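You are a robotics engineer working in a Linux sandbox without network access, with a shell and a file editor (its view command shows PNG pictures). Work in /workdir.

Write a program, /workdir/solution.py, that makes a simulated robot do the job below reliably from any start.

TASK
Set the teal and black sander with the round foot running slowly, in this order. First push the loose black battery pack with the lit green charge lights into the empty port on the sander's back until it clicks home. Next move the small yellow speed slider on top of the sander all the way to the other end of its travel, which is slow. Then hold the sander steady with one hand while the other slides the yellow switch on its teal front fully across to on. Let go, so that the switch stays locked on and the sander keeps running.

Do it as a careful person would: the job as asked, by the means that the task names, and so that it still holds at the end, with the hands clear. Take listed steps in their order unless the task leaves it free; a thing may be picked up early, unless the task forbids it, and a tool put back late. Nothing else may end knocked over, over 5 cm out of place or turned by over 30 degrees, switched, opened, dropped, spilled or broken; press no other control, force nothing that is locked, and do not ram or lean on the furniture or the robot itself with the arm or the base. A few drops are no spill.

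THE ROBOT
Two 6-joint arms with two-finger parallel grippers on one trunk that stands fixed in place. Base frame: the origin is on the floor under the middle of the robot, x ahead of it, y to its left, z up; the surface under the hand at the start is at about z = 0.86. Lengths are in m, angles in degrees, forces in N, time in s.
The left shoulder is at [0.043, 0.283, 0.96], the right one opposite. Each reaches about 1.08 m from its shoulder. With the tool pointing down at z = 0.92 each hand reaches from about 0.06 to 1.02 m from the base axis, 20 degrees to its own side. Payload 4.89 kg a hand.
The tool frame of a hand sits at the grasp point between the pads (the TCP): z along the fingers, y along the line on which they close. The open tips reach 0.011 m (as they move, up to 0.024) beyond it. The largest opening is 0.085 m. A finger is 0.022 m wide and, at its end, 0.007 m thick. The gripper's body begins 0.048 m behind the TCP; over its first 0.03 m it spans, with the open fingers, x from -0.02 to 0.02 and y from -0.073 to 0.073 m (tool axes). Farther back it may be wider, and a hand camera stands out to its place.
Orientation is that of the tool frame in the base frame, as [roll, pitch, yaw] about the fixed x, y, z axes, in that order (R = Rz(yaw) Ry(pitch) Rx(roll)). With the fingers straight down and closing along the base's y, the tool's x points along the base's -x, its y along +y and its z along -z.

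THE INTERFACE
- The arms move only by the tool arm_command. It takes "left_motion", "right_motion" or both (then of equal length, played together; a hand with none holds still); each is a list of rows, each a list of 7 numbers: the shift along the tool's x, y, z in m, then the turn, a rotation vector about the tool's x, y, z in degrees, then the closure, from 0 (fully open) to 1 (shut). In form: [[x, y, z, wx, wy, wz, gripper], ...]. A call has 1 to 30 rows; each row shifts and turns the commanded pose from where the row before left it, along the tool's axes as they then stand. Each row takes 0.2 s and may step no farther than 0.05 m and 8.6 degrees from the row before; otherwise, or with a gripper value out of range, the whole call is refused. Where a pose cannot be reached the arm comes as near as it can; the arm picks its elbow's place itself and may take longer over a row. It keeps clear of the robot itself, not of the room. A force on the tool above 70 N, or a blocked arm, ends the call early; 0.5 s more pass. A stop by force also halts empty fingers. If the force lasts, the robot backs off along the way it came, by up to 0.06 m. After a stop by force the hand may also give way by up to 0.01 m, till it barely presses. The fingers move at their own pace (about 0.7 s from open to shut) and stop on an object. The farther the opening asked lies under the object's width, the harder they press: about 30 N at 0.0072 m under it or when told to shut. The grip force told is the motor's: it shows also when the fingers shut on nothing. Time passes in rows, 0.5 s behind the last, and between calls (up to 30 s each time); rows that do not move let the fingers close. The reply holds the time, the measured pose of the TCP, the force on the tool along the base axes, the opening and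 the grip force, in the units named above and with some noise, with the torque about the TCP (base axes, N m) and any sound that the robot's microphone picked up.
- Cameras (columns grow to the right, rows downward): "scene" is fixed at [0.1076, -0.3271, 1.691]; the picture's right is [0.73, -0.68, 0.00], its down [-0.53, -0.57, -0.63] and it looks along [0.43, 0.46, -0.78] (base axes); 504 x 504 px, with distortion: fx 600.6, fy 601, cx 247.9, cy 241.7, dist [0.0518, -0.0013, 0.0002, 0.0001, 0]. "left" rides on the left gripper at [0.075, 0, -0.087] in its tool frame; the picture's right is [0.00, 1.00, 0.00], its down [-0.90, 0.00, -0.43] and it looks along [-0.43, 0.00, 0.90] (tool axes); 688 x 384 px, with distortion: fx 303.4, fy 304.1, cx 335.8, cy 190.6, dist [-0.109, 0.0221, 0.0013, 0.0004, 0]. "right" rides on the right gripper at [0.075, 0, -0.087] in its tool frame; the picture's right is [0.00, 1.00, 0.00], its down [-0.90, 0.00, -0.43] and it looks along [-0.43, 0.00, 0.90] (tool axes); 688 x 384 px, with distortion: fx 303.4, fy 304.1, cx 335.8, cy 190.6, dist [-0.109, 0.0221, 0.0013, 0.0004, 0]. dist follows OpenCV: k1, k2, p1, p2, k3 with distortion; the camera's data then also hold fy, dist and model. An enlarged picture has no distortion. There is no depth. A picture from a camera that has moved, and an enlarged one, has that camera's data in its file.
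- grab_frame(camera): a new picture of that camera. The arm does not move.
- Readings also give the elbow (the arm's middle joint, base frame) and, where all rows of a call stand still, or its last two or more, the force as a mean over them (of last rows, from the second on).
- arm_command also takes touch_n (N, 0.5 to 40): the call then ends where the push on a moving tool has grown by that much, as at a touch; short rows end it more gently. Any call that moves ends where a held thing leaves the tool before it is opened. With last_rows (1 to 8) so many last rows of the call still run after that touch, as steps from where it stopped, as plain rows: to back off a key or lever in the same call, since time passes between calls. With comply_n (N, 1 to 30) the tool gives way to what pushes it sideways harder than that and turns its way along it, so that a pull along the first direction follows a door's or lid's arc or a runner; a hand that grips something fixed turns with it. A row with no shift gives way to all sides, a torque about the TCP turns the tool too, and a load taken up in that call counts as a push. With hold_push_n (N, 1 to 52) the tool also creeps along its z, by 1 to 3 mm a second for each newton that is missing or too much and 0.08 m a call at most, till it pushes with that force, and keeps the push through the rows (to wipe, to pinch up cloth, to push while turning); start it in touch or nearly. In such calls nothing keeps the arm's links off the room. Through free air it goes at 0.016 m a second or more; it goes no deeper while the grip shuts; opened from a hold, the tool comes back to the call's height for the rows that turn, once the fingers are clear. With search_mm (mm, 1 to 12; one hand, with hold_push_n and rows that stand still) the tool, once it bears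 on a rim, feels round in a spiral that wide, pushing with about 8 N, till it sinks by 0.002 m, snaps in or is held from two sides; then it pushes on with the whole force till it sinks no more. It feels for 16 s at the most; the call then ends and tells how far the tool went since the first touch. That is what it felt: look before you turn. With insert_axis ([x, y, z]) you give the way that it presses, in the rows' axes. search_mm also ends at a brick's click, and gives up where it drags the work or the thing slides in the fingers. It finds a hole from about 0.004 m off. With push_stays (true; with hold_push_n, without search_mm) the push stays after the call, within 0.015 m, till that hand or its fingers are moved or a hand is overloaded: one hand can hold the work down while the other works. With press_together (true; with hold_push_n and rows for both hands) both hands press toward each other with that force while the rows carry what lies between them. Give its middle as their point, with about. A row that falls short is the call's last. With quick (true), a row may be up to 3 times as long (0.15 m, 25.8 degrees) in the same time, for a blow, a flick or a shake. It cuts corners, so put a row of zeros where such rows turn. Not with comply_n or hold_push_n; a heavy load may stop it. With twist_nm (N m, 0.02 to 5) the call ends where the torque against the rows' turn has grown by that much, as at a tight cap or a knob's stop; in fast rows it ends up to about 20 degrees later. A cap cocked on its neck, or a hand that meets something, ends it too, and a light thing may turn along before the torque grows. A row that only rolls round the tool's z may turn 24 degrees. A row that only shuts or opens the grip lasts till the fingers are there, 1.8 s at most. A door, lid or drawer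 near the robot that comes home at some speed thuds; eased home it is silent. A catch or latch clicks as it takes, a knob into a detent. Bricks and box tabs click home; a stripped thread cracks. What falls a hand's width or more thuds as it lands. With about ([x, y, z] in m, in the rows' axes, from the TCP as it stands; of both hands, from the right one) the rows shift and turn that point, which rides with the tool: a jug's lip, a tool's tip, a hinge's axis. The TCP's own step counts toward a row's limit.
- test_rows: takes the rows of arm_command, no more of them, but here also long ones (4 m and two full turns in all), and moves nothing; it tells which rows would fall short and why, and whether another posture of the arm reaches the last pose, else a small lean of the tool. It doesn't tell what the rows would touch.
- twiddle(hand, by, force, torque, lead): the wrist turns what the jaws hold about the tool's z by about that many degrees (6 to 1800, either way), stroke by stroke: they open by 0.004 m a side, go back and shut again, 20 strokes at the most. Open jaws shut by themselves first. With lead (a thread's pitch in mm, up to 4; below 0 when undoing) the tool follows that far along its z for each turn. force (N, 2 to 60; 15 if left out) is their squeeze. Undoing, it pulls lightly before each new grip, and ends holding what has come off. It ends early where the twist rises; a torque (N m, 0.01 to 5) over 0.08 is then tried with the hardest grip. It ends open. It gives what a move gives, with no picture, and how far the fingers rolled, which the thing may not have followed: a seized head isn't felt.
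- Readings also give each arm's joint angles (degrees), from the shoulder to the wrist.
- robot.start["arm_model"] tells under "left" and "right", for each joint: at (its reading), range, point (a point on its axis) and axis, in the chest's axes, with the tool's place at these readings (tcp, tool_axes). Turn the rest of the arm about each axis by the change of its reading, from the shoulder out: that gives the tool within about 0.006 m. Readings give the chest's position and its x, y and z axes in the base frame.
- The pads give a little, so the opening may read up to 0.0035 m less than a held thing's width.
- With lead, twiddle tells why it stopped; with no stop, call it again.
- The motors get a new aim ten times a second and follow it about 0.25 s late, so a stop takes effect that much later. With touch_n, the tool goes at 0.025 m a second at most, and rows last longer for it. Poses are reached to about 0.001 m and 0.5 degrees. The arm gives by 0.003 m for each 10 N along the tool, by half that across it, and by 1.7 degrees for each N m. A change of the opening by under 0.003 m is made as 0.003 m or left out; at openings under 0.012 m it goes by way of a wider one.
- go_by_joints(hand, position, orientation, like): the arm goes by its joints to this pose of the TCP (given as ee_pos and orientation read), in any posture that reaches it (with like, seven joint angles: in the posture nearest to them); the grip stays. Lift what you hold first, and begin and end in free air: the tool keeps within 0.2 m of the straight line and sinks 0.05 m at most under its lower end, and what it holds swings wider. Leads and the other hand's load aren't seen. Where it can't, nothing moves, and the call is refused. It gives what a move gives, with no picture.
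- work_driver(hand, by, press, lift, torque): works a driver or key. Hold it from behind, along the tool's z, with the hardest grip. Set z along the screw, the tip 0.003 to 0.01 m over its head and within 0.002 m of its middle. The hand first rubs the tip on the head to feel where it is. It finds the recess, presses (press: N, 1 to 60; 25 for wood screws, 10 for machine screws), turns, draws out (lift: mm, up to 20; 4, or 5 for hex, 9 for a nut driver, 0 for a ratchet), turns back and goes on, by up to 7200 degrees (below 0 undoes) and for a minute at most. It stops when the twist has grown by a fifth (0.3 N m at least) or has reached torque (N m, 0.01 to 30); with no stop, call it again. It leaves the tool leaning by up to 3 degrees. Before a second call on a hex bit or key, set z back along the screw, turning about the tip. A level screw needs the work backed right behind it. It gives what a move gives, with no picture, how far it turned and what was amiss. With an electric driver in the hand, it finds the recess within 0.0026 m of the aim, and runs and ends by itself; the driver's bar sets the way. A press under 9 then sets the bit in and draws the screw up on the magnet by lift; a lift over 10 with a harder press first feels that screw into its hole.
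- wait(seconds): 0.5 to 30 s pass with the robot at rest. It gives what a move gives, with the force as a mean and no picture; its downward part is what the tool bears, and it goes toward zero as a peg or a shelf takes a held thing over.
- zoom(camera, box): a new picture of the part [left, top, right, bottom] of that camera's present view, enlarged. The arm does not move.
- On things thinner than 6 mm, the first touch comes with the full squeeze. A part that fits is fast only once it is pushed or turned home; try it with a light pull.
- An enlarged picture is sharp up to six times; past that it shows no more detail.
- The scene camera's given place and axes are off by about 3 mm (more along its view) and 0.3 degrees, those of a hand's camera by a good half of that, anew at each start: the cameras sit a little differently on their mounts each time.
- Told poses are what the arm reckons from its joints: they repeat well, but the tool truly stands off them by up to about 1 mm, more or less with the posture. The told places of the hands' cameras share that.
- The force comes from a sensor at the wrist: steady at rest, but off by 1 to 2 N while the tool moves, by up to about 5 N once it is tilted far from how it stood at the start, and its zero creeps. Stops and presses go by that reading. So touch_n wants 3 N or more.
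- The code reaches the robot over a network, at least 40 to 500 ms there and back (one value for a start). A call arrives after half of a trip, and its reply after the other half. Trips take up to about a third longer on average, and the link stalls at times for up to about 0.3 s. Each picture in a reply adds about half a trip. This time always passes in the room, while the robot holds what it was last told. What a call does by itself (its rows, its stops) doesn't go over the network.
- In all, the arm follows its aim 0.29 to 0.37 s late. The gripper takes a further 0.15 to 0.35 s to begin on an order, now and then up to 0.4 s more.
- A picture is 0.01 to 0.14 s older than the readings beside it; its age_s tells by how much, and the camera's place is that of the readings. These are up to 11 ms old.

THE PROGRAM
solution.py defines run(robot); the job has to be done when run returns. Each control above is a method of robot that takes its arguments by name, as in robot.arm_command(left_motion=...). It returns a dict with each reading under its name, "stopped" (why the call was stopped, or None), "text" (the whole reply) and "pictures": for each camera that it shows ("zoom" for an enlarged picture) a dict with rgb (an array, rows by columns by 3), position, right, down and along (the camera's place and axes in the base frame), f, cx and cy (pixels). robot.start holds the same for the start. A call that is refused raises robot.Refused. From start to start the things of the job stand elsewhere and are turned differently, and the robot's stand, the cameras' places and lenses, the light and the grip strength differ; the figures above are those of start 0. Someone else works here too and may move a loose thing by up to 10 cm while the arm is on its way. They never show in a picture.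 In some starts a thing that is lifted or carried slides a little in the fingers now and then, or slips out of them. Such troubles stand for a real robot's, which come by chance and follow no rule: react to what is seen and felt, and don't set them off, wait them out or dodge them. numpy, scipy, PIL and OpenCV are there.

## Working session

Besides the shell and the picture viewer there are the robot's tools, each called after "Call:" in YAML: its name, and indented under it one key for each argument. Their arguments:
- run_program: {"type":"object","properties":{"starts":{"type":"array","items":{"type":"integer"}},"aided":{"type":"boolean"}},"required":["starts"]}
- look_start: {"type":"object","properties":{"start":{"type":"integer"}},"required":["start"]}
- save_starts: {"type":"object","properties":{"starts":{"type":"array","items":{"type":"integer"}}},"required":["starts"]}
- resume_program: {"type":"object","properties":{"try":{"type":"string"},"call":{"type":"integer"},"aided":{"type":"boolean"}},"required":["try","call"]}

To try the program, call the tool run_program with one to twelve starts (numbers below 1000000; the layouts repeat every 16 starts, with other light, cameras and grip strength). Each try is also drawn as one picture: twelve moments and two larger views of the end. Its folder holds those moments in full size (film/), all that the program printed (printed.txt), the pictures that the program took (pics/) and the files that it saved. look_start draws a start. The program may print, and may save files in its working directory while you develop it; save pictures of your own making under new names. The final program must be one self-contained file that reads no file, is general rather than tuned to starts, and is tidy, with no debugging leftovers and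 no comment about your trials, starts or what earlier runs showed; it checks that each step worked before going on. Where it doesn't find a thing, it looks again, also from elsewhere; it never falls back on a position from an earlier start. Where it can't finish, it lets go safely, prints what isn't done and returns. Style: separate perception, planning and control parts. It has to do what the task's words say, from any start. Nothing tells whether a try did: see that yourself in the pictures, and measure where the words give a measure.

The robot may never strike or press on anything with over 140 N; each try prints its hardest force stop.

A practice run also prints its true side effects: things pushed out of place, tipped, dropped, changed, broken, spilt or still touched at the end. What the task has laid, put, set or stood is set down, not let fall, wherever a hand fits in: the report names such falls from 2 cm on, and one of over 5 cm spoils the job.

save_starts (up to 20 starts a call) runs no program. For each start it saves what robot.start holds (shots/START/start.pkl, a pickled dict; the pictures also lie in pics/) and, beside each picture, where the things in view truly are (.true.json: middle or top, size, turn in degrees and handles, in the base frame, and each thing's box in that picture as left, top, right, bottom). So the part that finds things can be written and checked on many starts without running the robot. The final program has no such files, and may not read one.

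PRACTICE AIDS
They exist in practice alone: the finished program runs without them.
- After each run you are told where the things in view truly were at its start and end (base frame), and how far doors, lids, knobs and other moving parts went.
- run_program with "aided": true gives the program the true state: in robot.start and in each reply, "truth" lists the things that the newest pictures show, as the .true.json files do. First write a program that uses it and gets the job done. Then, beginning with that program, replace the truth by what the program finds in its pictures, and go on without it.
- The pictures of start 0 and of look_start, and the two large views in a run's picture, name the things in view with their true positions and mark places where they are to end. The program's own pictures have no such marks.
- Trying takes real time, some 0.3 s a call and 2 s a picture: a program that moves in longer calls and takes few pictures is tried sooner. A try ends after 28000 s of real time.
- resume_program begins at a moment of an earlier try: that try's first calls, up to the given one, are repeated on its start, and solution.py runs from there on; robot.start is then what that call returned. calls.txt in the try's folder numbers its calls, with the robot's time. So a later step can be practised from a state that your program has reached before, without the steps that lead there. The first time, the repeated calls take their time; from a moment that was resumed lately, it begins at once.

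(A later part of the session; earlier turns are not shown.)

```bash
cd /workdir && cat src/d_ctrl.py src/z_dev.py
```

```text
# ======================================================================================
# Control: the hands
# ======================================================================================

ATTEMPTS = 4
SHUT = 0.0
GIVE = 0.0005                           # how far the arm yields to a newton along the tool


class Mishap(Exception):
    """A step did not go as planned."""


def steps_between(here, goal, count):
    """Equal steps on the straight line, each as a shift and a turn in the tool's own axes."""
    spin = Rotation.from_matrix(here.R.T @ goal.R).as_rotvec() / count
    axes = [here.R @ Rotation.from_rotvec(done * spin).as_matrix() for done in range(count)]
    return [np.r_[(goal.p - here.p) @ now / count, np.degrees(spin)] for now in axes]


class Hands:
    """Moves one hand at a time, always from where it is measured to be."""

    def __init__(self, robot):
        self.robot = robot
        self.reading = robot.start
        self.asked = {hand: FULL_OPENING for hand in HANDS}
        self.heard = ""

    def pose(self, hand):
        axes = Rotation.from_euler("xyz", self.reading[hand + "_orientation"], degrees=True)
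        return Pose(self.reading[hand + "_ee_pos"], axes.as_matrix())

    def opening(self, hand):
        return self.reading[hand + "_opening"]

    def upward_force(self, hand):
        return self.reading.get(hand + "_mean force", self.reading[hand + "_contact_force"])[2]

    def grips(self, hand, width):
        return self.asked[hand] == SHUT and abs(self.opening(hand) - width) < 0.004

    def picture(self, hand):
        return self.robot.grab_frame(camera=hand)["pictures"][hand]

    def can_reach(self, goals):
        """Ask, without moving, whether the (hand, pose) goals can be reached one after another."""
        poses = {hand: self.pose(hand) for hand in HANDS}
        motions = {hand + "_motion": [[0.0] * 7 for _ in goals] for hand in HANDS}
        for number, (hand, goal) in enumerate(goals):
            motions[hand + "_motion"][number][:6] = steps_between(poses[hand], goal, 1)[0].tolist()
            poses[hand] = goal
        try:
            return "fall short" not in self.robot.test_rows(**motions)["text"]
        except self.robot.Refused:
            return False

    def _play(self, hand, way, step, touch=None):
        """Go through the poses and rest a moment; tell why the move was stopped, if it was."""
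        steps = []
        for here, goal in zip([self.pose(hand), *way], way):
            distance, angle = here.gap(goal)
            steps += steps_between(here, goal, max(1, math.ceil(max(distance / step, angle / 7.0))))
        closure = 1 - self.asked[hand] / FULL_OPENING
        rows = [[*change.tolist(), closure] for change in steps + [np.zeros(6)] * (2 if way else 3)]
        guard = {} if touch is None else {"touch_n": touch}
        for first in range(0, len(rows), 30):
            try:
                self.reading = self.robot.arm_command(**{hand + "_motion": rows[first:first + 30]}, **guard)
            except self.robot.Refused as refusal:
                raise Mishap(f"a move was refused: {refusal}") from refusal
            self.heard += " ".join(line for line in self.reading["text"].splitlines() if "heard" in line)
            if self.reading["stopped"]:
                return self.reading["stopped"]
        return None

    def move(self, hand, *way, step=0.03, touch=None):
        """Go through the poses, which are meant to lie in free air."""
        stopped = self._play(hand, way, step, touch)
        if stopped:
            raise Mishap(stopped)
        if self.pose(hand).gap(way[-1])[0] > 0.008:
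            raise Mishap(f"the {hand} hand fell short of its goal")

    def place(self, hand, goal, touch=None):
        """Move to a pose, and take out what error is left."""
        for _ in range(3):
            self.move(hand, goal, step=0.01, touch=touch)
            if np.linalg.norm((self.pose(hand).p - goal.p)[:2]) < 0.0005:
                break

    def feel(self, hand, goal, force, step=0.002):
        """Go slowly towards a pose; tell whether something met the hand with that force."""
        stopped = self._play(hand, [goal], step, force)
        if stopped and "as much as was asked" not in stopped:
            raise Mishap(stopped)
        return bool(stopped)

    def nudge(self, hand, height):
        """Shift the hand's aim up or down, whatever it bears on."""
        stopped = self._play(hand, [self.pose(hand).raised(height)], 0.003)
        if stopped:
            raise Mishap(stopped)

    def set_opening(self, hand, opening):
        if opening != self.asked[hand] or abs(opening - self.opening(hand)) > 0.003:
            self.asked[hand] = opening
            self._play(hand, [], None)


# ======================================================================================
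# Control: the job
# ======================================================================================

class Job:
    """The top hand brings the battery and sets the slider while the front hand steadies the
    sander; then the top hand holds the sander and the front hand works the switch."""

    def __init__(self, robot):
        self.hands = Hands(robot)
        self.top, self.front = "right", "left"
        self.sander = None
        self.battery = None             # where it stands loose
        self.held = None                # its pose in the top hand, while it is held
        self.seated = False
        self.put_down_way = []          # leads the held battery back over a place that can take it
        self.knob_ways = {}             # which way along its slot each knob is to go
        self.mount_error = {hand: np.zeros(3) for hand in HANDS}
        self.mount_support = {hand: GOOD_SUPPORT for hand in HANDS}

    # ---- looking ----

    def known_things(self):
        things = [gripper_at(self.hands.pose(hand), self.hands.opening(hand)) for hand in HANDS]
        if self.held:
            self.battery = Thing(BATTERY, self.hands.pose(self.top) @ self.held)
        elif self.seated and self.sander:
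            self.battery = Thing(BATTERY, self.sander.pose @ SEAT)
        return things + [thing for thing in (self.sander, self.battery) if thing]

    def view(self, hand):
        """A new picture, with the camera's place corrected by how it sees its fingertips."""
        picture, tool = self.hands.picture(hand), self.hands.pose(hand)
        if self.hands.opening(hand) > FULL_OPENING - 0.001 and self.mount_support[hand] < 0.85:
            tips = fingertips_seen(View(picture), tool)
            if tips.support > self.mount_support[hand]:
                self.mount_support[hand], self.mount_error[hand] = tips.support, tool.local(tips.pose.p)
        position = picture["position"] - tool.R @ self.mount_error[hand]
        return View(dict(picture, position=position), self.known_things())

    def survey(self):
        """Find the sander and the battery, from one viewpoint after another."""
        self.sander = self.battery = None
        unsearched = []
        for pose in SURVEY_POSES:
            self.hands.move("right", pose)
            unsearched.append(self.view("right"))
            self.sander = self.sander or find_sander(unsearched[-1])
            while self.sander and unsearched and not self.battery:
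                view = unsearched.pop()
                view.known.append(self.sander)
                self.battery = find_battery(view, self.sander)
            if self.sander and (self.battery or self.seated):
                return
        raise Mishap(f"the {'battery' if self.sander else 'sander'} was not found")

    def choose_roles(self):
        choices = role_choices(self.sander)
        workable = (roles for roles in choices if self.hands.can_reach(key_poses(self.sander, *roles)))
        self.top, self.front = next(workable, choices[0])
        if self.front == "right":
            self.hands.move("right", PARKED["right"])

    def measure_sander(self, view):
        """Bring the sander's pose up to date, and tell how far it has changed."""
        gripped = self.hands.grips(self.top, CAP_SIZE[1])
        sander = follow(self.sander, [view], GRIPPED if gripped else LOOSE)
        if sander is None:
            found = find_sander(view)
            sander = found and follow(found, [view])
        if sander is None:
            raise Mishap("the sander is not where it was")
        shift, self.sander = self.sander.pose.gap(sander.pose)[0], sander
        return shift

    def measure_held(self, view):
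        """Measure how the battery lies in the hand."""
        hand = self.hands.pose(self.top)
        battery = follow_held(Thing(BATTERY, hand @ self.held), view)
        if battery is None or not self.hands.grips(self.top, BATTERY_SIZE[1]):
            raise Mishap("the battery is not in the hand")
        self.held = hand.inverse() @ battery.pose
        tilt = math.degrees(math.acos(min(1.0, -self.held.R[2, 2])))
        if abs(self.held.p[0]) > 0.012 or self.held.p[2] > GRASP_HEIGHT + 0.016 or tilt > 10:
            raise Mishap("the battery lies badly in the hand")

    def measure_both(self):
        """One picture serves for both things, so that the camera's own error drops out."""
        view = self.view(self.top)
        self.measure_held(view)
        return self.measure_sander(view)

    # ---- holding the sander ----

    def take_hold(self, hand, plan, distance):
        """Line up till a look from that distance finds the sander unmoved, then grip its cap."""
        hands = self.hands
        hands.set_opening(hand, FULL_OPENING)
        for _ in range(4):
            hands.move(hand, plan(self.sander).shifted(z=-distance))
            if self.measure_sander(self.view(hand)) < 0.008:
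                break
        else:
            raise Mishap("the sander does not stay put")
        goal = plan(self.sander)
        hands.move(hand, goal.shifted(z=-0.05), goal, step=0.005, touch=5)
        hands.set_opening(hand, SHUT)
        if not hands.grips(hand, CAP_SIZE[1]):
            raise Mishap(f"the {hand} hand missed the sander's cap")

    def hold_from_front(self):
        if not self.hands.grips(self.front, CAP_SIZE[1]):
            self.take_hold(self.front, front_hold, 0.09)

    # ---- the battery ----

    def pick_battery(self):
        hands, top = self.hands, self.top
        hands.set_opening(top, FULL_OPENING)
        for _ in range(5):
            above = battery_grasp(self.battery).raised(0.06)
            hands.move(top, above.raised(max(0.0, hands.pose(top).p[2] - above.p[2])), above)
            view = self.view(top)
            self.battery = follow(self.battery, [view]) or find_battery(view, self.sander)
            if self.battery is None:
                raise Mishap("the battery is not where it was")
            distance, angle = above.gap(battery_grasp(self.battery).raised(0.06))
            if distance < 0.006 and angle < 5:
                break
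        else:
            raise Mishap("the battery does not stay put")
        hands.move(top, battery_grasp(self.battery), step=0.005, touch=5)
        hands.set_opening(top, SHUT)
        if not hands.grips(top, BATTERY_SIZE[1]):
            raise Mishap("the hand missed the battery")
        self.held = hands.pose(top).inverse() @ self.battery.pose
        self.put_down_way = []
        self.measure_held(self.view(top))

    def release_battery(self):
        self.hands.set_opening(self.top, FULL_OPENING)
        self.battery, self.held = Thing(BATTERY, self.hands.pose(self.top) @ self.held), None
        self.hands.move(self.top, self.hands.pose(self.top).raised(0.05), step=0.01)

    def carry_over_seat(self):
        hands, top = self.hands, self.top
        self.measure_sander(self.view(self.front))
        lifted = hands.pose(top).raised(CARRY_HEIGHT)
        hands.move(top, lifted, *carry_way(self.sander, lifted), step=0.01, touch=6)
        hands.move(top, beside_seat(self.sander, self.held), step=0.01, touch=6)
        self.measure_both()
        self.put_down_way = [beside_seat(self.sander, self.held)]
        hands.move(top, *self.put_down_way, seating(self.sander, self.held).raised(HOVER),
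                   step=0.01, touch=6)
        self.put_down_way = []

    def press_home(self):
        """Set the battery on its seat and press it in; tell whether it slid in the fingers instead."""
        hands, top = self.hands, self.top
        self.measure_both()
        seat = seating(self.sander, self.held)
        hands.place(top, seat.raised(0.006), touch=6)
        hanging = hands.upward_force(top)
        if not hands.feel(top, seat.raised(-0.012), force=5):
            raise Mishap("the battery did not meet the port")
        hands.heard, level = "", hands.pose(top).p[2]
        for _ in range(10):
            hands.nudge(top, -0.002)
            push, sunk = hands.upward_force(top) - hanging, level - hands.pose(top).p[2]
            snapped = "snap" in hands.heard or "click" in hands.heard
            if snapped or push > 30 or sunk > 0.004:
                break
        hands.nudge(top, (push - 2) * GIVE)
        return not snapped and sunk > 0.004

    def press_with_fingertips(self):
        hands, top = self.hands, self.top
        hands.set_opening(top, SHUT)
        touching = battery_grasp(self.battery).raised(BATTERY_SIZE[2] / 2 + TIP_LENGTH - GRASP_HEIGHT)
        hands.feel(top, touching.raised(-0.025), force=28)
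        hands.move(top, touching.raised(0.03), step=0.01)

    def holds_against_pull(self):
        hands, top = self.hands, self.top
        level, force = hands.pose(top).p[2], hands.upward_force(top)
        hands.nudge(top, 0.005)
        rise, pull = hands.pose(top).p[2] - level, force - hands.upward_force(top)
        hands.nudge(top, -0.005)
        return pull > 5.5 and rise < 0.003

    def seat_battery(self):
        if lies_on_port(self.sander, self.battery):
            self.hold_from_front()
            self.pick_battery()
            self.seated = self.holds_against_pull()
            if not self.seated:
                self.hands.move(self.top, self.hands.pose(self.top).raised(HOVER / 2), step=0.005)
        else:
            self.pick_battery()
            self.carry_over_seat()
            self.hold_from_front()
        if not self.seated:
            if self.press_home():
                self.release_battery()
                self.press_with_fingertips()
                self.pick_battery()
            self.seated = self.holds_against_pull()
        if not self.seated:
            raise Mishap("the battery did not latch")
        self.release_battery()

    # ---- the knobs ----

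    def read_knob(self, hand, knob):
        """Look at a knob from a little way off, and tell where it is in its slot."""
        for distance in (0.045, 0.07):
            self.hands.move(hand, at_knob(self.sander, knob, 0.0).shifted(z=-distance), step=0.015)
            self.measure_sander(self.view(hand))
            if self.sander.knobs_seen[knob]:
                return self.sander.knobs[knob]
        raise Mishap("the knob is not to be seen")

    def check_knob(self, hand, knob):
        if self.read_knob(hand, knob) * self.knob_ways[knob] < KNOB_TRAVEL / 2 - 0.0015:
            raise Mishap("the knob is not at the end of its travel")

    def slide_knob(self, hand, knob):
        """Push a knob away from the end at which it was first seen, till its stop is felt."""
        hands = self.hands
        start = self.read_knob(hand, knob)
        end = self.knob_ways.setdefault(knob, -np.sign(start)) * KNOB_TRAVEL / 2
        hands.set_opening(hand, STRADDLE)
        hands.move(hand, at_knob(self.sander, knob, start).shifted(z=-0.02), step=0.01)
        hands.move(hand, at_knob(self.sander, knob, start), step=0.004, touch=5)
        beyond = end + np.sign(end) * ((STRADDLE - KNOB_WIDTH) / 2 + 0.008)
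        stop_felt = hands.feel(hand, at_knob(self.sander, knob, beyond), force=6)
        clear = at_knob(self.sander, knob, end)
        hands.move(hand, clear, clear.shifted(z=-0.025), step=0.006)
        if not stop_felt:
            raise Mishap("the knob's stop was not felt")
        self.check_knob(hand, knob)

    def set_speed(self):
        self.hold_from_front()
        self.slide_knob(self.top, SLIDER)

    def switch_on(self):
        self.withdraw(self.front)
        self.take_hold(self.top, top_hold, 0.07)
        self.hands.move(self.front, front_hold(self.sander).shifted(z=-0.08))
        self.slide_knob(self.front, SWITCH)
        self.withdraw(self.top)
        self.check_knob(self.front, SWITCH)

    # ---- letting go ----

    def put_battery_down(self):
        hands, top = self.hands, self.top
        if self.put_down_way:
            hands.move(top, *self.put_down_way, step=0.01, touch=8)
        here = hands.pose(top)
        hands.feel(top, here.raised(BENCH_Z + BATTERY_SIZE[2] / 2 - here.p[2]), force=4, step=0.004)

    def withdraw(self, hand):
        """Open a shut hand, and draw it back along its fingers if it is among the things."""
        hands = self.hands
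        if hands.asked[hand] == SHUT:
            hands.set_opening(hand, FULL_OPENING)
        here = hands.pose(hand)
        if here.p[2] < BENCH_Z + 0.19:
            upright = here.R[2, 2] < -0.9
            back = BENCH_Z + 0.22 - here.p[2] if upright else 0.08
            hands.move(hand, here.shifted(z=-back), step=0.015)

    def park(self, hand):
        here = self.hands.pose(hand)
        self.hands.move(hand, here.raised(max(0.0, BENCH_Z + 0.24 - here.p[2])), PARKED[hand])
        self.hands.set_opening(hand, FULL_OPENING)

    def let_go(self):
        """Set down what is held, and park both hands clear of everything."""
        actions = [(self.withdraw, self.top), (self.withdraw, self.front),
                   (self.park, self.front), (self.park, self.top)]
        if self.held and self.hands.grips(self.top, BATTERY_SIZE[1]):
            actions.insert(0, (self.put_battery_down,))
        self.held = None
        for action, *arguments in actions:
            try:
                action(*arguments)
            except Mishap as mishap:
                print("While letting go:", mishap)


def run(robot):
    job = Job(robot)
    steps = [("pushing the battery home", job.seat_battery),
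             ("setting the speed slider", job.set_speed),
             ("switching the sander on", job.switch_on)]
    job.let_go()
    for _ in range(ATTEMPTS):
        try:
            job.survey()
            job.choose_roles()
            while steps:
                steps[0][1]()
                steps.pop(0)
        except Mishap as mishap:
            print(f"While {steps[0][0]}: {mishap}")
        job.let_go()
        if not steps:
            print("The sander runs slowly.")
            return
    print("Not done: " + "; ".join(name for name, _ in steps))


# ---- development logging ----
import pickle, sys, builtins
_T = ['']
def _tr(*a, end='\n'):
    _T[-1] += ' '.join(map(str, a))
    if end: _T.append('')
def print(*a):
    _tr('###', *a); builtins.print(*a)
class _Log:
    def __init__(s, robot):
        s.r = robot; s.start = robot.start; s.Refused = robot.Refused; s.log = [('start', {}, s.slim(robot.start))]
    def slim(s, rep):
        d = dict(rep); d['pictures'] = {k: {a: b for a, b in v.items() if a != 'rgb'} for k, v in rep.get('pictures', {}).items()}; return d
    def __getattr__(s, name):
        def call(**kw):
            rep = getattr(s.r, name)(**kw); s.log.append((name, kw, s.slim(rep)))
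            f = sys._getframe(1); st = []
            while f and f.f_code.co_name not in ('_run', 'run'):
                if not f.f_code.co_name.startswith(('_', '<')): st.append(f.f_code.co_name)
                f = f.f_back
            s.log[-1][2]['stack'] = st[::-1]
            h = 'left' if 'left_motion' in kw or kw.get('camera') == 'left' else 'right'
            heard = ' '.join(l for l in rep['text'].splitlines() if 'heard' in l)
            if name == 'test_rows': _tr('     TEST', rep['text'][:200]); return rep
            if name == 'grab_frame': _tr(f"{len(s.log)-1:3d}  PICTURE {kw['camera']} {'/'.join(st[::-1][-4:-1])}", end='')
            else: F = rep.get(h + '_mean force', rep[h + '_contact_force'])
            if name != 'grab_frame': _tr(f"{len(s.log)-1:3d} {rep['t']:6.1f} {'/'.join(st[::-1][-3:]):48s} {h[0]} {rep[h+'_ee_pos']} {rep[h+'_orientation']} F{np.round(F,1).tolist()} o{rep[h+'_opening']} {heard} {(rep['stopped'] or '')[:90]}")
            if 'truth' in rep and name == 'grab_frame':
                T = {t['name']: t for t in rep['truth'] if abs(t['centre'][1]) < 0.6}
                o = ''
                for k in ('used sanding disc', 'sander', 'battery pack', 'sander speed slider', 'sander switch'):
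                    if k in T: o += f" {k.split()[-1]} " + (f"{T[k]['now']}" if 'now' in T[k] and k.startswith('sander ') else f"{T[k]['centre']} {T[k]['yaw']} t{T[k].get('tilt')}")
                _tr('  TRUE', o, end='')
            if name == 'grab_frame': _tr()
            return rep
        return call
def _spy(name):
    g = globals()[name]
    def f(*a, **k):
        t = g(*a, **k)
        _tr('        ' + name, 'None' if t is None else f"{'S' if t.solids is SANDER else 'B'} {np.round(t.pose.p,4).tolist()} yaw {t.pose.yaw:.2f} tilt {np.round(np.degrees(t.pose.R[2,:2]),1).tolist()} k {np.round(t.knobs*1e3,1).tolist()} {t.knobs_seen} sup {t.support:.2f}")
        return t
    globals()[name] = f
for _n in ('find_sander', 'find_battery', 'follow', 'follow_held', 'fingertips_seen'): _spy(_n)
_run = run
def run(robot):
    L = _Log(robot)
    try: _run(L)
    finally:
        pickle.dump(L.log, open('log.pkl', 'wb'))
        open('trace.txt', 'w').write('\n'.join(_T))
```

```bash
cd /workdir && cat src/b_percep.py
```

```text
# ======================================================================================
# Perception: models
# ======================================================================================

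class Solid:
    """A convex part of one colour. A knob moves along its thing's y axis."""

    def __init__(self, colour, points, knob=None):
        hull = ConvexHull(points)
        self.colour, self.knob = colour, knob
        self.corners = points[hull.vertices]
        self.core = 0.8 * self.corners + 0.2 * self.corners.mean(axis=0)
        self.planes = np.unique(hull.equations.round(6), axis=0)

    def reach_of(self, origin, rays):
        """How far each ray runs before it enters the solid; infinite where it misses."""
        slope = rays @ self.planes[:, :3].T
        slope[np.abs(slope) < 1e-9] = 1e-9
        runs = -(self.planes[:, :3] @ origin + self.planes[:, 3]) / slope
        enter = np.where(slope < 0, runs, -np.inf).max(axis=1)
        leave = np.where(slope > 0, runs, np.inf).min(axis=1)
        return np.where((enter < leave) & (leave > 0), enter, np.inf)


def box(centre, size, radius=0.0):
    """Corner points of a box whose edges are rounded by the radius."""
    ways = np.array(list(itertools.product((0.0, 0.5, 1.0), repeat=3))[1:])
    ways /= np.linalg.norm(ways, axis=1, keepdims=True)
    octant = np.array(size) / 2 - radius + radius * ways
    return np.vstack([octant * signs for signs in itertools.product((-1, 1), repeat=3)]) + centre


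def round_part(*rings):
    """Corner points of an upright body of revolution, from (radius, height) pairs."""
    angles = np.linspace(0, 2 * np.pi, 40, endpoint=False)
    return np.vstack([np.c_[r * np.cos(angles), r * np.sin(angles), np.full(40, z)]
                      for r, z in rings])


# The sander's frame: origin on the bench under the foot, x towards its back, z up.
SLIDER, SWITCH = 0, 1
KNOB_PLACES = np.array([[0.0221, 0.0, 0.1424], [-0.0425, 0.0, 0.0868]])
KNOB_WIDTH = 0.014
KNOB_TRAVEL = 0.014
CAP_CENTRE = np.array([0.0, 0.0, 0.1236])
CAP_SIZE = np.array([0.078, 0.070, 0.0244])
SEAT = Pose([0.085, 0.0, 0.074])
SANDER = [
    Solid("black", round_part((0.0611, 0.0022), (0.0611, 0.0116))),
    Solid("black", round_part((0.0603, 0.012), (0.0376, 0.0452))),
    Solid("teal", round_part((0.0356, 0.044), (0.0356, 0.116))),
    Solid("black", box(CAP_CENTRE, CAP_SIZE, 0.012)),
    Solid("black", box([0.0803, 0.0, 0.0459], [0.0935, 0.0633, 0.0113], 0.0023)),
    Solid("yellow", box(KNOB_PLACES[SLIDER], [0.015, KNOB_WIDTH, 0.011], 0.0031), SLIDER),
    Solid("yellow", box(KNOB_PLACES[SWITCH], [0.011, KNOB_WIDTH, 0.0155], 0.0035), SWITCH),
]

# The battery's frame: origin in its middle, x towards the lights, z up.
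BATTERY_SIZE = np.array([0.078, 0.062, 0.044])
LIGHTS = np.array([[0.0222, y, 0.0223] for y in (-0.015, -0.005, 0.005)])
BATTERY = [
    Solid("black", box([0.0, 0.0, 0.0], BATTERY_SIZE, 0.0075)),
    Solid("teal", box([0.0, 0.0, -0.007], [0.079, 0.0636, 0.0066], 0.0032)),
    *[Solid("green", box(light, [0.0032, 0.0052, 0.0006])) for light in LIGHTS],
]


def fingertip(side):
    """The pad of a wide-open finger in the tool's frame, and the link behind it."""
    face = box([0.0, 0.0, -0.0188], [0.022, 0.011, 0.06], 0.005)[:, ::2]
    pad = [(x, side * y, max(z, -0.0261)) for x, z in face for y in (0.0427, 0.0492)]
    return [Solid("black", np.array(pad)),
            Solid("hidden", box([0.0, side * 0.053, -0.018], [0.017, 0.008, 0.054])),
            Solid("hidden", box([0.0, side * 0.058, -0.045], [0.038, 0.030, 0.030]))]


FINGERTIPS = fingertip(-1) + fingertip(1)


@dataclass
class Thing:
    """A model at a pose, with its knobs' places and how well the pictures bear it out."""
    solids: list
    pose: Pose
    knobs: np.ndarray = field(default_factory=lambda: np.zeros(2))
    support: float = 0.0
    knobs_seen: tuple = (False, False)

    def parts(self):
        return [(solid, self.pose if solid.knob is None
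                 else self.pose.shifted(y=self.knobs[solid.knob])) for solid in self.solids]


def gripper_at(pose, opening):
    """The parts of a gripper that may hide something."""
    tip = 0.026 - 0.013 * (opening / FULL_OPENING) ** 2
    shapes = [np.vstack([box([0.0, 0.0, -0.064], [0.028, 0.08, 0.032]),
                         box([0.0, 0.0, -0.19], [0.076, 0.08, 0.20])])]
    for side in (-1, 1):
        pad = box([0.0, side * (opening / 2 + 0.0075), tip - 0.021], [0.024, 0.016, 0.040])
        joint = box([0.0, side * (opening / 2 + 0.018), tip - 0.050], [0.038, 0.030, 0.022])
        root = box([0.0, side * 0.042, -0.080], [0.040, 0.066, 0.030])
        shapes += [pad, np.vstack([joint, root])]
    return Thing([Solid("hidden", shape) for shape in shapes], pose)


# ======================================================================================
# Perception: pictures and outline fitting
# ======================================================================================

# Weights on red, green and blue whose sum rises from the first colour to the second.
CONTRASTS = {
    ("black", "bench"): (1.0, 0.0, -0.5), ("teal", "bench"): (1.0, 0.0, -0.5),
    ("black", "teal"): (-1.5, 1.5, 0.0), ("black", "green"): (0.0, 0.6, 0.0),
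    ("black", "yellow"): (0.7, 0.0, -0.7), ("teal", "yellow"): (0.7, 0.0, -0.7),
    ("yellow", "bench"): (-0.4, 0.0, 1.0),
}
CONTRASTS.update({(b, a): tuple(-w for w in weights) for (a, b), weights in CONTRASTS.items()})


class View:
    """A picture with its camera, and the things that are known to stand in it."""

    def __init__(self, picture, known=()):
        rgb = np.asarray(picture["rgb"], np.float32)
        self.rgb = rgb / max(float(np.percentile(rgb[..., 0], 80)), 30.0)
        axes = np.array([picture["right"], picture["down"], picture["along"]], float).T
        self.camera = Pose(picture["position"], axes)
        self.focal = np.array([picture["f"], picture.get("fy", picture["f"])], float)
        self.centre = np.array([picture["cx"], picture["cy"]], float)
        self.lens = np.array(picture.get("dist", np.zeros(5)), float)
        self.size = np.array(rgb.shape[1::-1])
        self.known = list(known)

    def pixels(self, points):
        seen = self.camera.local(points)
        depth = np.maximum(seen[..., 2], 1e-3)
        x, y = np.clip(seen[..., 0] / depth, -2, 2), np.clip(seen[..., 1] / depth, -2, 2)
        k1, k2, p1, p2, k3 = self.lens
        r = x * x + y * y
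        gain = 1 + r * (k1 + r * (k2 + r * k3))
        bent = np.stack([x * gain + 2 * p1 * x * y + p2 * (r + 2 * x * x),
                         y * gain + 2 * p2 * x * y + p1 * (r + 2 * y * y)], axis=-1)
        return bent * self.focal + self.centre

    def rays(self, pixels):
        flat = ((np.asarray(pixels, float) - self.centre) / self.focal).reshape(-1, 1, 2)
        flat = cv2.undistortPoints(flat, np.eye(3), self.lens).reshape(-1, 2)
        return np.c_[flat, np.ones(len(flat))] @ self.camera.R.T

    def on_level(self, pixel, height):
        ray = self.rays(pixel)[0]
        return self.camera.p + ray * (height - self.camera.p[2]) / min(ray[2], -1e-3)

    def holds(self, pixels, margin=4):
        return np.all((pixels > margin) & (pixels < self.size - 1 - margin), axis=-1)

    def colours(self, pixels):
        return cv2.remap(self.rgb, pixels.astype(np.float32), None, cv2.INTER_LINEAR,
                         borderMode=cv2.BORDER_REPLICATE)

    def nearest_part(self, parts, pixels):
        """For each pixel the number of the part that it shows, or -1."""
        rays = self.rays(pixels)
        runs = np.array([solid.reach_of(pose.local(self.camera.p), rays @ pose.R)
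                         for solid, pose in parts])
        return np.where(np.isfinite(runs.min(axis=0)), runs.argmin(axis=0), -1)


def outline(view, corners):
    """Evenly spaced points on a convex part's outline, and the outward normals in the picture."""
    seen = view.camera.local(corners)
    seen = seen[seen[:, 2] > 0.008]
    if len(seen) < 4:
        return np.zeros((0, 3)), np.zeros((0, 2))
    flat = np.c_[seen[:, :2], np.ones(len(seen))] / seen[:, 2:]
    ring = cv2.convexHull(flat[:, :2].astype(np.float32) * 1000, returnPoints=False).ravel()
    ring = flat[np.r_[ring, ring[0]]]
    run = np.r_[0, np.cumsum(np.linalg.norm(np.diff(ring[:, :2], axis=0), axis=1))]
    length = run[-1] * view.focal[0]
    stations = np.linspace(0, run[-1], int(np.clip(length / 4, 12, 2.5 * length ** 0.5 + 60)), False)

    def points_at(places):
        x, y, nearness = (np.interp(places, run, column, period=run[-1]) for column in ring.T)
        return view.camera.at(np.c_[x, y, np.ones(len(x))] / nearness[:, None])

    half_pixel = 0.5 / view.focal[0]
    along = view.pixels(points_at(stations + half_pixel)) - view.pixels(points_at(stations - half_pixel))
    normals = np.c_[along[:, 1], -along[:, 0]]
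    return points_at(stations), normals / (np.linalg.norm(normals, axis=1, keepdims=True) + 1e-9)


def visible_edges(view, thing):
    """The outline points that should show as an edge: points, normals, contrasts and knobs."""
    own = thing.parts()
    parts = own + [part for other in view.known if other.solids is not thing.solids
                   for part in other.parts()]
    outlines = [outline(view, pose.at(solid.corners)) for solid, pose in own]
    owner = np.concatenate([np.full(len(points), n) for n, (points, _) in enumerate(outlines)])
    points, normals = (np.vstack(column) for column in zip(*outlines))
    pixels = view.pixels(points)
    keep = view.holds(pixels)
    owner, points, normals, pixels = owner[keep], points[keep], normals[keep], pixels[keep]
    if not len(points):
        return points, normals, np.zeros((0, 3)), owner
    inside = view.nearest_part(parts, pixels - 0.7 * normals)
    outside = view.nearest_part(parts, pixels + 2.5 * normals)
    colours = [solid.colour for solid, _ in parts] + ["bench"]
    contrasts = np.array([CONTRASTS.get((colours[a], colours[b]), (0, 0, 0))
                          for a, b in zip(inside, outside)])
    keep = (inside == owner) & contrasts.any(axis=1)
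    knobs = np.array([-1 if solid.knob is None else solid.knob for solid, _ in own])[owner]
    return points[keep], normals[keep], contrasts[keep], knobs[keep]


def measure_edges(view, thing, reach):
    """Look for each expected edge within about `reach` metres of it.

    Gives how each edge would move with the thing's eight freedoms, how far off it was found
    (both in pixels), whether it is a clear edge, and the knob that it belongs to.
    """
    points, normals, contrasts, knobs = visible_edges(view, thing)
    if not len(points):
        return np.zeros((0, 8)), np.zeros(0), np.zeros(0, bool), knobs
    pixels = view.pixels(points)
    window = np.clip(reach * view.focal[0] / view.camera.local(points)[:, 2], 2.0, 30.0)
    offsets = np.arange(-44.0, 45.0)
    samples = view.colours(pixels[:, None] + offsets[:, None] * normals[:, None])
    profile = np.einsum("nkc,nc->nk", samples, contrasts)
    rise = cv2.filter2D(profile, -1, np.array([[-0.5, -1.0, 0.0, 1.0, 0.5]]) / 1.5)
    peaks = (rise[:, 1:-1] >= rise[:, :-2]) & (rise[:, 1:-1] > rise[:, 2:])
    merit = rise[:, 1:-1] * peaks * np.exp(-0.5 * (offsets[1:-1] / window[:, None]) ** 2)
    best, rows = merit.argmax(axis=1) + 1, np.arange(len(points))
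    before, peak, after = (rise[rows, best + k] for k in (-1, 0, 1))
    gaps = offsets[best] + 0.5 * (before - after) / np.minimum(before - 2 * peak + after, -1e-6)
    clear = (peak > 0.06) & (np.abs(gaps) < 2.5 * window)

    axes = thing.pose.R.T
    motions = [np.tile(axis, (len(points), 1)) for axis in axes]
    motions += [np.cross(axis, points - thing.pose.p) for axis in axes]
    motions += [np.outer(knobs == knob, axes[1]) for knob in (SLIDER, SWITCH)]
    rates = [((view.pixels(points + 1e-5 * motion) - pixels) * normals).sum(axis=1) / 1e-5
             for motion in motions]
    return np.array(rates).T, gaps, clear, knobs


def fit(thing, views, spread, reaches):
    """Move the thing till its outline lies on the pictures' edges.

    `spread` tells how far each freedom (shifts and turns in the thing's own axes, then the two
    knobs) is likely to be off; zero keeps it fixed.
    """
    stiffness = 1 / np.maximum(np.array(spread, float), 1e-7) ** 2
    moved = np.zeros(8)
    for reach in reaches:
        measured = [measure_edges(view, thing, reach) for view in views]
        rates, gaps, clear, knobs = (np.concatenate(column) for column in zip(*measured))
        if clear.sum() < 20:
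            return replace(thing, support=0.0, knobs_seen=(False, False))
        step = np.zeros(8)
        for round_number in range(8):
            misses = gaps - rates @ step
            scale = max(1.0, 2.5 * np.median(np.abs(misses[clear]))) * max(1, 3 - round_number)
            weights = clear / (1 + (misses / scale) ** 2) ** 2 / scale ** 2 / 4
            step = np.linalg.solve((rates.T * weights) @ rates + np.diag(stiffness),
                                   (rates.T * weights) @ gaps - stiffness * moved)
        moved += step
        change = Pose(step[:3], Rotation.from_rotvec(step[3:6]).as_matrix())
        thing = replace(thing, pose=thing.pose @ change, knobs=thing.knobs + step[6:])
    tolerance = np.maximum(1.5, 0.0007 * np.linalg.norm(rates[:, :3], axis=1))
    matched = clear & (np.abs(gaps - rates @ step) < tolerance)
    sideways = np.abs(rates[:, 6:]) > 0.5 * np.linalg.norm(rates[:, :3], axis=1, keepdims=True)
    knobs_seen = tuple(bool(matched[edges].sum() >= max(3, 0.5 * edges.sum())) for edges in sideways.T)
    return replace(thing, support=float(matched.sum() / (len(matched) + 10)), knobs_seen=knobs_seen)


# ======================================================================================
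# Perception: finding and following the things
# ======================================================================================

GOOD_SUPPORT = 0.5                      # share of the outline that confirms a known thing
SURE_SUPPORT = 0.62                     # and the share that identifies a thing searched for
WORK_AREA = np.array([[0.15, -0.40], [0.90, 0.40]])
ON_BENCH = (0.02, 0.02, 0.005, 0.0, 0.0, 0.3)
LOOSE = (0.005, 0.005, 0.003, 0.0, 0.0, 0.1, 0.005, 0.005)
GRIPPED = (0.0003, 0.003, 0.003, 0.0, 0.0, 0.001, 0.005, 0.005)
REACHES = (0.016, 0.012, 0.008, 0.005, 0.003, 0.002, 0.001, 0.001)


def blobs(view, mask, height, smallest, largest):
    """Where on a level the mask's patches lie, if their area (m²) fits and they are in reach."""
    count, _, stats, centres = cv2.connectedComponentsWithStats(mask.astype(np.uint8))
    places = []
    for area, centre in zip(stats[1:count, cv2.CC_STAT_AREA], centres[1:count]):
        place = view.on_level(centre, height)
        area = area * (view.camera.local(place)[2] / view.focal[0]) ** 2
        if smallest < area < largest and np.all((WORK_AREA[0] < place[:2]) & (place[:2] < WORK_AREA[1])):
            places.append(place)
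    return places


def is_yellow(rgb):
    red, green, blue = np.moveaxis(rgb, -1, 0)
    return (red > 0.15) & (green > 0.48 * red) & (blue < 0.52 * green)


def is_lit_green(rgb):
    red, green, blue = np.moveaxis(rgb, -1, 0)
    return (green > 0.7) & (green > red + 0.05) & (green > blue + 0.05)


def likeliest(view, guesses, count):
    """The guesses, all of one model, that cover the most of what is darker than the bench."""
    body = np.vstack([solid.core for solid in guesses[0].solids if solid.colour == "black"])
    pixels = view.pixels(np.array([guess.pose.at(body) for guess in guesses]))
    dark = view.colours(pixels) @ CONTRASTS["black", "bench"] < 0.3
    shares = (dark & view.holds(pixels)).mean(axis=1)
    return [guesses[n] for n in np.argsort(-shares)[:count]]


def best_fit(guesses, views, spread):
    fits = [fit(guess, views, spread, REACHES) for guess in guesses]
    fits = [fit(thing, views, spread, REACHES[2:]) for thing in fits if thing.support > 0.35]
    return max((thing for thing in fits if thing.support >= SURE_SUPPORT),
               key=lambda thing: thing.support, default=None)


def find_sander(view):
    """Try every yellow spot as the speed slider, with the sander turned every way."""
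    guesses = []
    for spot in blobs(view, is_yellow(view.rgb), BENCH_Z + KNOB_PLACES[SLIDER][2], 5e-5, 8e-4):
        turned = [Pose(spot, turn("z", yaw)).shifted(*-KNOB_PLACES[SLIDER]) for yaw in range(0, 360, 10)]
        guesses += likeliest(view, [Thing(SANDER, pose) for pose in turned], 4)
    return best_fit(guesses, [view], ON_BENCH + (0.007, 0.007))


def find_battery(view, sander):
    """Try every lit green spot as a charge light of a battery on the bench or on the port."""
    lit = cv2.dilate(is_lit_green(view.rgb).astype(np.uint8), np.ones((5, 5)))
    guesses = []
    for level in (BATTERY_SIZE[2] / 2, SEAT.p[2]):
        for spot in blobs(view, lit, BENCH_Z + level + LIGHTS[1][2], 5e-6, 1e-3):
            if level < SEAT.p[2] or np.linalg.norm(spot - sander.pose.at(SEAT.p)) < 0.07:
                turned = [Pose(spot, turn("z", yaw)).shifted(*-LIGHTS[1]) for yaw in range(0, 360, 15)]
                guesses += likeliest(view, [Thing(BATTERY, pose) for pose in turned], 3)
    return best_fit(guesses, [view], ON_BENCH + (0.0, 0.0))


def with_knobs_placed(sander, view):
    """Put each knob where, along its slot, it covers the most yellow."""
    knobs = sander.knobs.copy()
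    places = np.linspace(-KNOB_TRAVEL / 2, KNOB_TRAVEL / 2, 8)
    for solid in sander.solids:
        if solid.knob is not None:
            pixels = view.pixels(np.array([sander.pose.shifted(y=y).at(solid.core) for y in places]))
            shares = (is_yellow(view.colours(pixels)) & view.holds(pixels)).mean(axis=1)
            if shares.max() > 0.5:
                knobs[solid.knob] = places[shares > shares.max() - 0.02].mean()
    return replace(sander, knobs=knobs)


def follow(thing, views, spread=LOOSE):
    """Measure anew a standing thing that is about where it was; None if it is not there."""
    thing = with_knobs_placed(fit(thing, views, spread, REACHES[2:6]), views[-1])
    thing = fit(thing, views, spread, REACHES[4:])
    return thing if thing.support >= GOOD_SUPPORT else None


def fingertips_seen(view, tool):
    """Where the camera sees its own open fingertips. How far that is off is its mount's error."""
    return fit(Thing(FINGERTIPS, tool), [view], (0.003, 0.003, 0.003, 0, 0, 0, 0, 0), REACHES[3:])


def follow_held(battery, view):
    """Measure the battery between the pads, where it can slide and pitch."""
    battery = fit(battery, [view], (0.005, 0.003, 0.005, 0.003, 0.1, 0.01, 0.0, 0.0), REACHES[2:])
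    return battery if battery.support >= GOOD_SUPPORT else None
```

```bash
cd /workdir && cat dev/sum.sh; for s in 101 106 110; do echo == $s; grep -v '^        ' runs/023_start$s/trace.txt | sed -n 8,32p | cut -c1-260; done
```

```text
#!/bin/bash
# short view of a trace
sed -e 's/  TRUE.*sander \[/ S[/; s/  */ /g' $1/trace.txt | cut -c1-${2:-190}
== 101
  8  PICTURE left seat_battery/pick_battery/view
  9   25.7 seat_battery/pick_battery/move                   l [0.4004, 0.0508, 0.8921] [-180.0, 0.0, 180.0] F[0.4, 0.4, 1.1] o0.0853  
 10   27.9 seat_battery/pick_battery/set_opening            l [0.4004, 0.0507, 0.8923] [180.0, 0.0, 179.7] F[0.3, 0.5, 1.6] o0.0619  
 11  PICTURE left seat_battery/pick_battery/view
 12  PICTURE right seat_battery/carry_over_seat/view
 13   41.1 seat_battery/carry_over_seat/move                l [0.5738, -0.1129, 0.9112] [179.9, 0.0, -159.7] F[-1.6, 0.9, 1.4] o0.0619  
 14   42.4 seat_battery/carry_over_seat/move                l [0.5749, -0.1137, 0.9113] [179.9, 0.0, -159.7] F[-0.3, -0.4, -3.6] o0.0619  stopped in row 2 (left hand): the force on the tool changed by as much as was asked; the c
### While pushing the battery home: stopped in row 2 (left hand): the force on the tool changed by as much as was asked; the commanded pose now lies on the row's line, as far along as the tool got
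 15   43.7 let_go/put_battery_down/feel                     l [0.5747, -0.1136, 0.9112] [179.9, 0.0, -159.7] F[-0.1, 0.4, -2.4] o0.0619  stopped in row 2 (left hand): the force on the tool changed by as much as was asked; the c
 16   45.7 let_go/withdraw/set_opening                      l [0.5747, -0.1136, 0.9112] [179.9, 0.0, -159.7] F[-0.2, 0.3, -0.4] o0.0853  
 17   49.4 let_go/withdraw/move                             l [0.5745, -0.1133, 1.0807] [179.9, 0.0, -159.7] F[-0.2, 0.7, 0.2] o0.0853  
 18   51.2 let_go/park/move                                 r [0.4498, -0.3204, 1.1703] [180.0, 0.0, -180.0] F[0.3, 0.1, -0.1] o0.0853  
 19   56.0 let_go/park/move                                 l [0.4493, 0.3203, 1.1686] [-179.8, 0.0, -179.7] F[-0.0, 0.6, 0.7] o0.0853  
 20   59.4 survey/move                                      r [0.5399, -0.05, 1.1696] [180.0, 0.0, -180.0] F[0.0, 0.4, 0.3] o0.0853  
 21  PICTURE right survey/view
     TEST every row is in reach
 23   66.5 choose_roles/move                                r [0.45, -0.32, 1.1699] [180.0, 0.0, -180.0] F[-0.1, -0.3, -0.1] o0.0853  
 24   72.7 seat_battery/pick_battery/move                   l [0.5711, -0.1132, 0.9551] [179.9, -0.1, -160.4] F[0.0, 0.1, 0.1] o0.0853  
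 25  PICTURE left seat_battery/pick_battery/view
 26   77.2 seat_battery/pick_battery/move                   l [0.5743, -0.1153, 0.8921] [179.9, -0.2, -159.4] F[0.2, 0.4, 0.4] o0.0853  
 27   80.1 seat_battery/pick_battery/set_opening            l [0.5741, -0.1152, 0.8921] [179.9, -0.1, -159.4] F[0.6, 0.5, 0.8] o0.0619  
 28  PICTURE left seat_battery/pick_battery/view
 29  PICTURE right seat_battery/carry_over_seat/view
 30   89.6 seat_battery/carry_over_seat/move                l [0.711, -0.05, 0.9102] [-179.6, 0.1, -159.4] F[0.6, 0.2, -3.1] o0.0619  
 31   93.5 seat_battery/carry_over_seat/move                l [0.7303, -0.0283, 0.9661] [180.0, -0.5, -159.9] F[-0.1, 0.3, -3.7] o0.0619  
== 106
  8   20.4 seat_battery/pick_battery/move                   r [0.4001, -0.0002, 0.8922] [180.0, 0.0, 180.0] F[0.1, 0.2, -0.2] o0.085  
  9   22.5 seat_battery/pick_battery/set_opening            r [0.4001, -0.0001, 0.8923] [180.0, 0.0, 180.0] F[0.0, 0.2, 0.2] o0.062  
 10  PICTURE right seat_battery/pick_battery/view
 11  PICTURE left seat_battery/carry_over_seat/view
 12   34.0 seat_battery/carry_over_seat/move                r [0.521, -0.1655, 0.9118] [179.9, 0.2, 175.8] F[1.7, -0.8, 1.3] o0.062  stopped in row 27 (right hand): the force on the tool changed by as much as was asked; the
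### While pushing the battery home: stopped in row 27 (right hand): the force on the tool changed by as much as was asked; the commanded pose now lies on the row's line, as far along as the tool got
 13   35.2 let_go/put_battery_down/feel                     r [0.5209, -0.1655, 0.9118] [179.9, 0.2, 175.8] F[0.4, 0.0, 0.8] o0.062  stopped in row 2 (right hand): the force on the tool changed by as much as was asked; the 
 14   37.3 let_go/withdraw/set_opening                      r [0.5209, -0.1655, 0.9119] [179.9, 0.2, 175.8] F[0.2, -0.3, 0.1] o0.085  
 15   41.0 let_go/withdraw/move                             r [0.5198, -0.166, 1.0801] [179.9, 0.2, 175.8] F[0.0, 0.1, -0.2] o0.085  
 16   42.8 let_go/park/move                                 l [0.4502, 0.3201, 1.1701] [-180.0, 0.1, -180.0] F[-0.3, -0.2, 0.2] o0.085  
 17   45.7 let_go/park/move                                 r [0.4502, -0.3192, 1.1699] [-179.8, 0.0, 179.9] F[-0.2, -0.2, -0.2] o0.085  
 18   49.0 survey/move                                      r [0.5405, -0.0505, 1.1703] [179.9, -0.2, 179.8] F[0.1, 0.2, 0.2] o0.085  
 19  PICTURE right survey/view
     TEST every row is in reach
 21   56.5 seat_battery/pick_battery/move                   r [0.5188, -0.1643, 0.9543] [179.9, 0.0, 175.6] F[0.5, -0.1, -0.2] o0.085  
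 22  PICTURE right seat_battery/pick_battery/view
 23   60.9 seat_battery/pick_battery/move                   r [0.521, -0.1657, 0.893] [179.9, 0.0, 175.6] F[0.1, -0.0, 0.1] o0.085  
 24   63.1 seat_battery/pick_battery/set_opening            r [0.5209, -0.1658, 0.893] [179.9, 0.0, 175.6] F[0.0, -0.2, 0.3] o0.062  
 25  PICTURE right seat_battery/pick_battery/view
 26  PICTURE left seat_battery/carry_over_seat/view
 27   71.8 seat_battery/carry_over_seat/move                r [0.658, -0.1526, 0.9109] [179.9, 0.0, 175.6] F[0.0, 0.2, -3.8] o0.062  
 28   75.6 seat_battery/carry_over_seat/move                r [0.6897, -0.1403, 0.9648] [179.9, 0.0, 175.6] F[0.1, -0.1, -3.9] o0.062  
 29  PICTURE right carry_over_seat/measure_both/view
 30   82.6 seat_battery/carry_over_seat/move                r [0.6943, -0.0199, 0.965] [-179.8, 0.4, 175.1] F[0.3, -0.3, -3.8] o0.062  
 31   86.3 hold_from_front/take_hold/move                   l [0.51, -0.0055, 1.0294] [-179.9, 60.0, 175.4] F[0.6, 0.0, 1.1] o0.085  
== 110
  8   20.5 seat_battery/pick_battery/move                   r [0.3996, 0.0002, 0.893] [180.0, 0.0, -179.5] F[0.0, -0.5, 1.0] o0.0851  
  9   23.1 seat_battery/pick_battery/set_opening            r [0.3996, 0.0001, 0.8931] [-179.9, 0.0, -179.5] F[-0.2, -0.7, 1.4] o0.0619  
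 10  PICTURE right seat_battery/pick_battery/view
 11  PICTURE left seat_battery/carry_over_seat/view
 12   25.7 seat_battery/carry_over_seat/move                r [0.3989, -0.0002, 0.8995] [-179.9, -0.1, -179.6] F[-0.7, -0.8, -3.8] o0.0619  stopped in row 2 (right hand): the force on the tool changed by as much as was asked; the 
### While pushing the battery home: stopped in row 2 (right hand): the force on the tool changed by as much as was asked; the commanded pose now lies on the row's line, as far along as the tool got
 13   27.4 let_go/put_battery_down/feel                     r [0.3996, 0.001, 0.8933] [180.0, 0.0, -179.5] F[-0.4, 0.3, -2.7] o0.0619  stopped in row 5 (right hand): the force on the tool changed by as much as was asked; the 
 14   29.3 let_go/withdraw/set_opening                      r [0.3996, 0.001, 0.8933] [-179.9, 0.0, -179.6] F[-0.6, -0.0, 0.1] o0.0851  
 15   33.3 let_go/withdraw/move                             r [0.399, 0.0, 1.08] [-179.9, 0.0, -179.6] F[-0.4, -0.4, 0.4] o0.0851  
 16   35.0 let_go/park/move                                 l [0.4502, 0.3195, 1.1699] [180.0, 0.0, 180.0] F[0.1, 0.6, 0.1] o0.0851  
 17   38.9 let_go/park/move                                 r [0.4497, -0.3198, 1.1697] [179.8, 0.0, 180.0] F[-0.6, -1.0, -0.3] o0.0851  
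 18   42.3 survey/move                                      r [0.5404, -0.0501, 1.1699] [179.9, 0.0, 180.0] F[-0.3, -0.0, 0.3] o0.0851  
 19  PICTURE right survey/view
     TEST every row is in reach
 21   50.3 seat_battery/pick_battery/move                   r [0.3997, -0.0001, 0.9503] [179.9, 0.0, 180.0] F[0.0, -0.2, -0.7] o0.0851  
 22  PICTURE right seat_battery/pick_battery/view
 23   54.5 seat_battery/pick_battery/move                   r [0.3997, 0.0008, 0.8927] [-179.6, -0.1, -179.5] F[-0.6, -0.7, 0.1] o0.0851  
 24   56.6 seat_battery/pick_battery/set_opening            r [0.3997, 0.0007, 0.8929] [-179.7, -0.2, -179.5] F[-0.6, -0.9, 0.6] o0.0619  
 25  PICTURE right seat_battery/pick_battery/view
 26  PICTURE left seat_battery/carry_over_seat/view
 27   67.5 seat_battery/carry_over_seat/move                r [0.5112, -0.1509, 0.9124] [-179.8, 0.3, 180.0] F[-1.8, -0.7, 1.5] o0.0619  stopped in row 24 (right hand): the force on the tool changed by as much as was asked; the
### While pushing the battery home: stopped in row 24 (right hand): the force on the tool changed by as much as was asked; the commanded pose now lies on the row's line, as far along as the tool got
 28   68.7 let_go/put_battery_down/feel                     r [0.511, -0.1508, 0.9124] [-179.8, 0.3, 180.0] F[-0.3, -0.9, 1.7] o0.0619  stopped in row 2 (right hand): the force on the tool changed by as much as was asked; the 
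 29   70.9 let_go/withdraw/set_opening                      r [0.511, -0.1508, 0.9124] [-179.8, 0.3, 180.0] F[-0.4, -1.1, 0.8] o0.0851  
 30   74.6 let_go/withdraw/move                             r [0.5106, -0.1509, 1.0799] [-179.8, 0.3, 180.0] F[-0.9, -0.6, -0.2] o0.0851  
```

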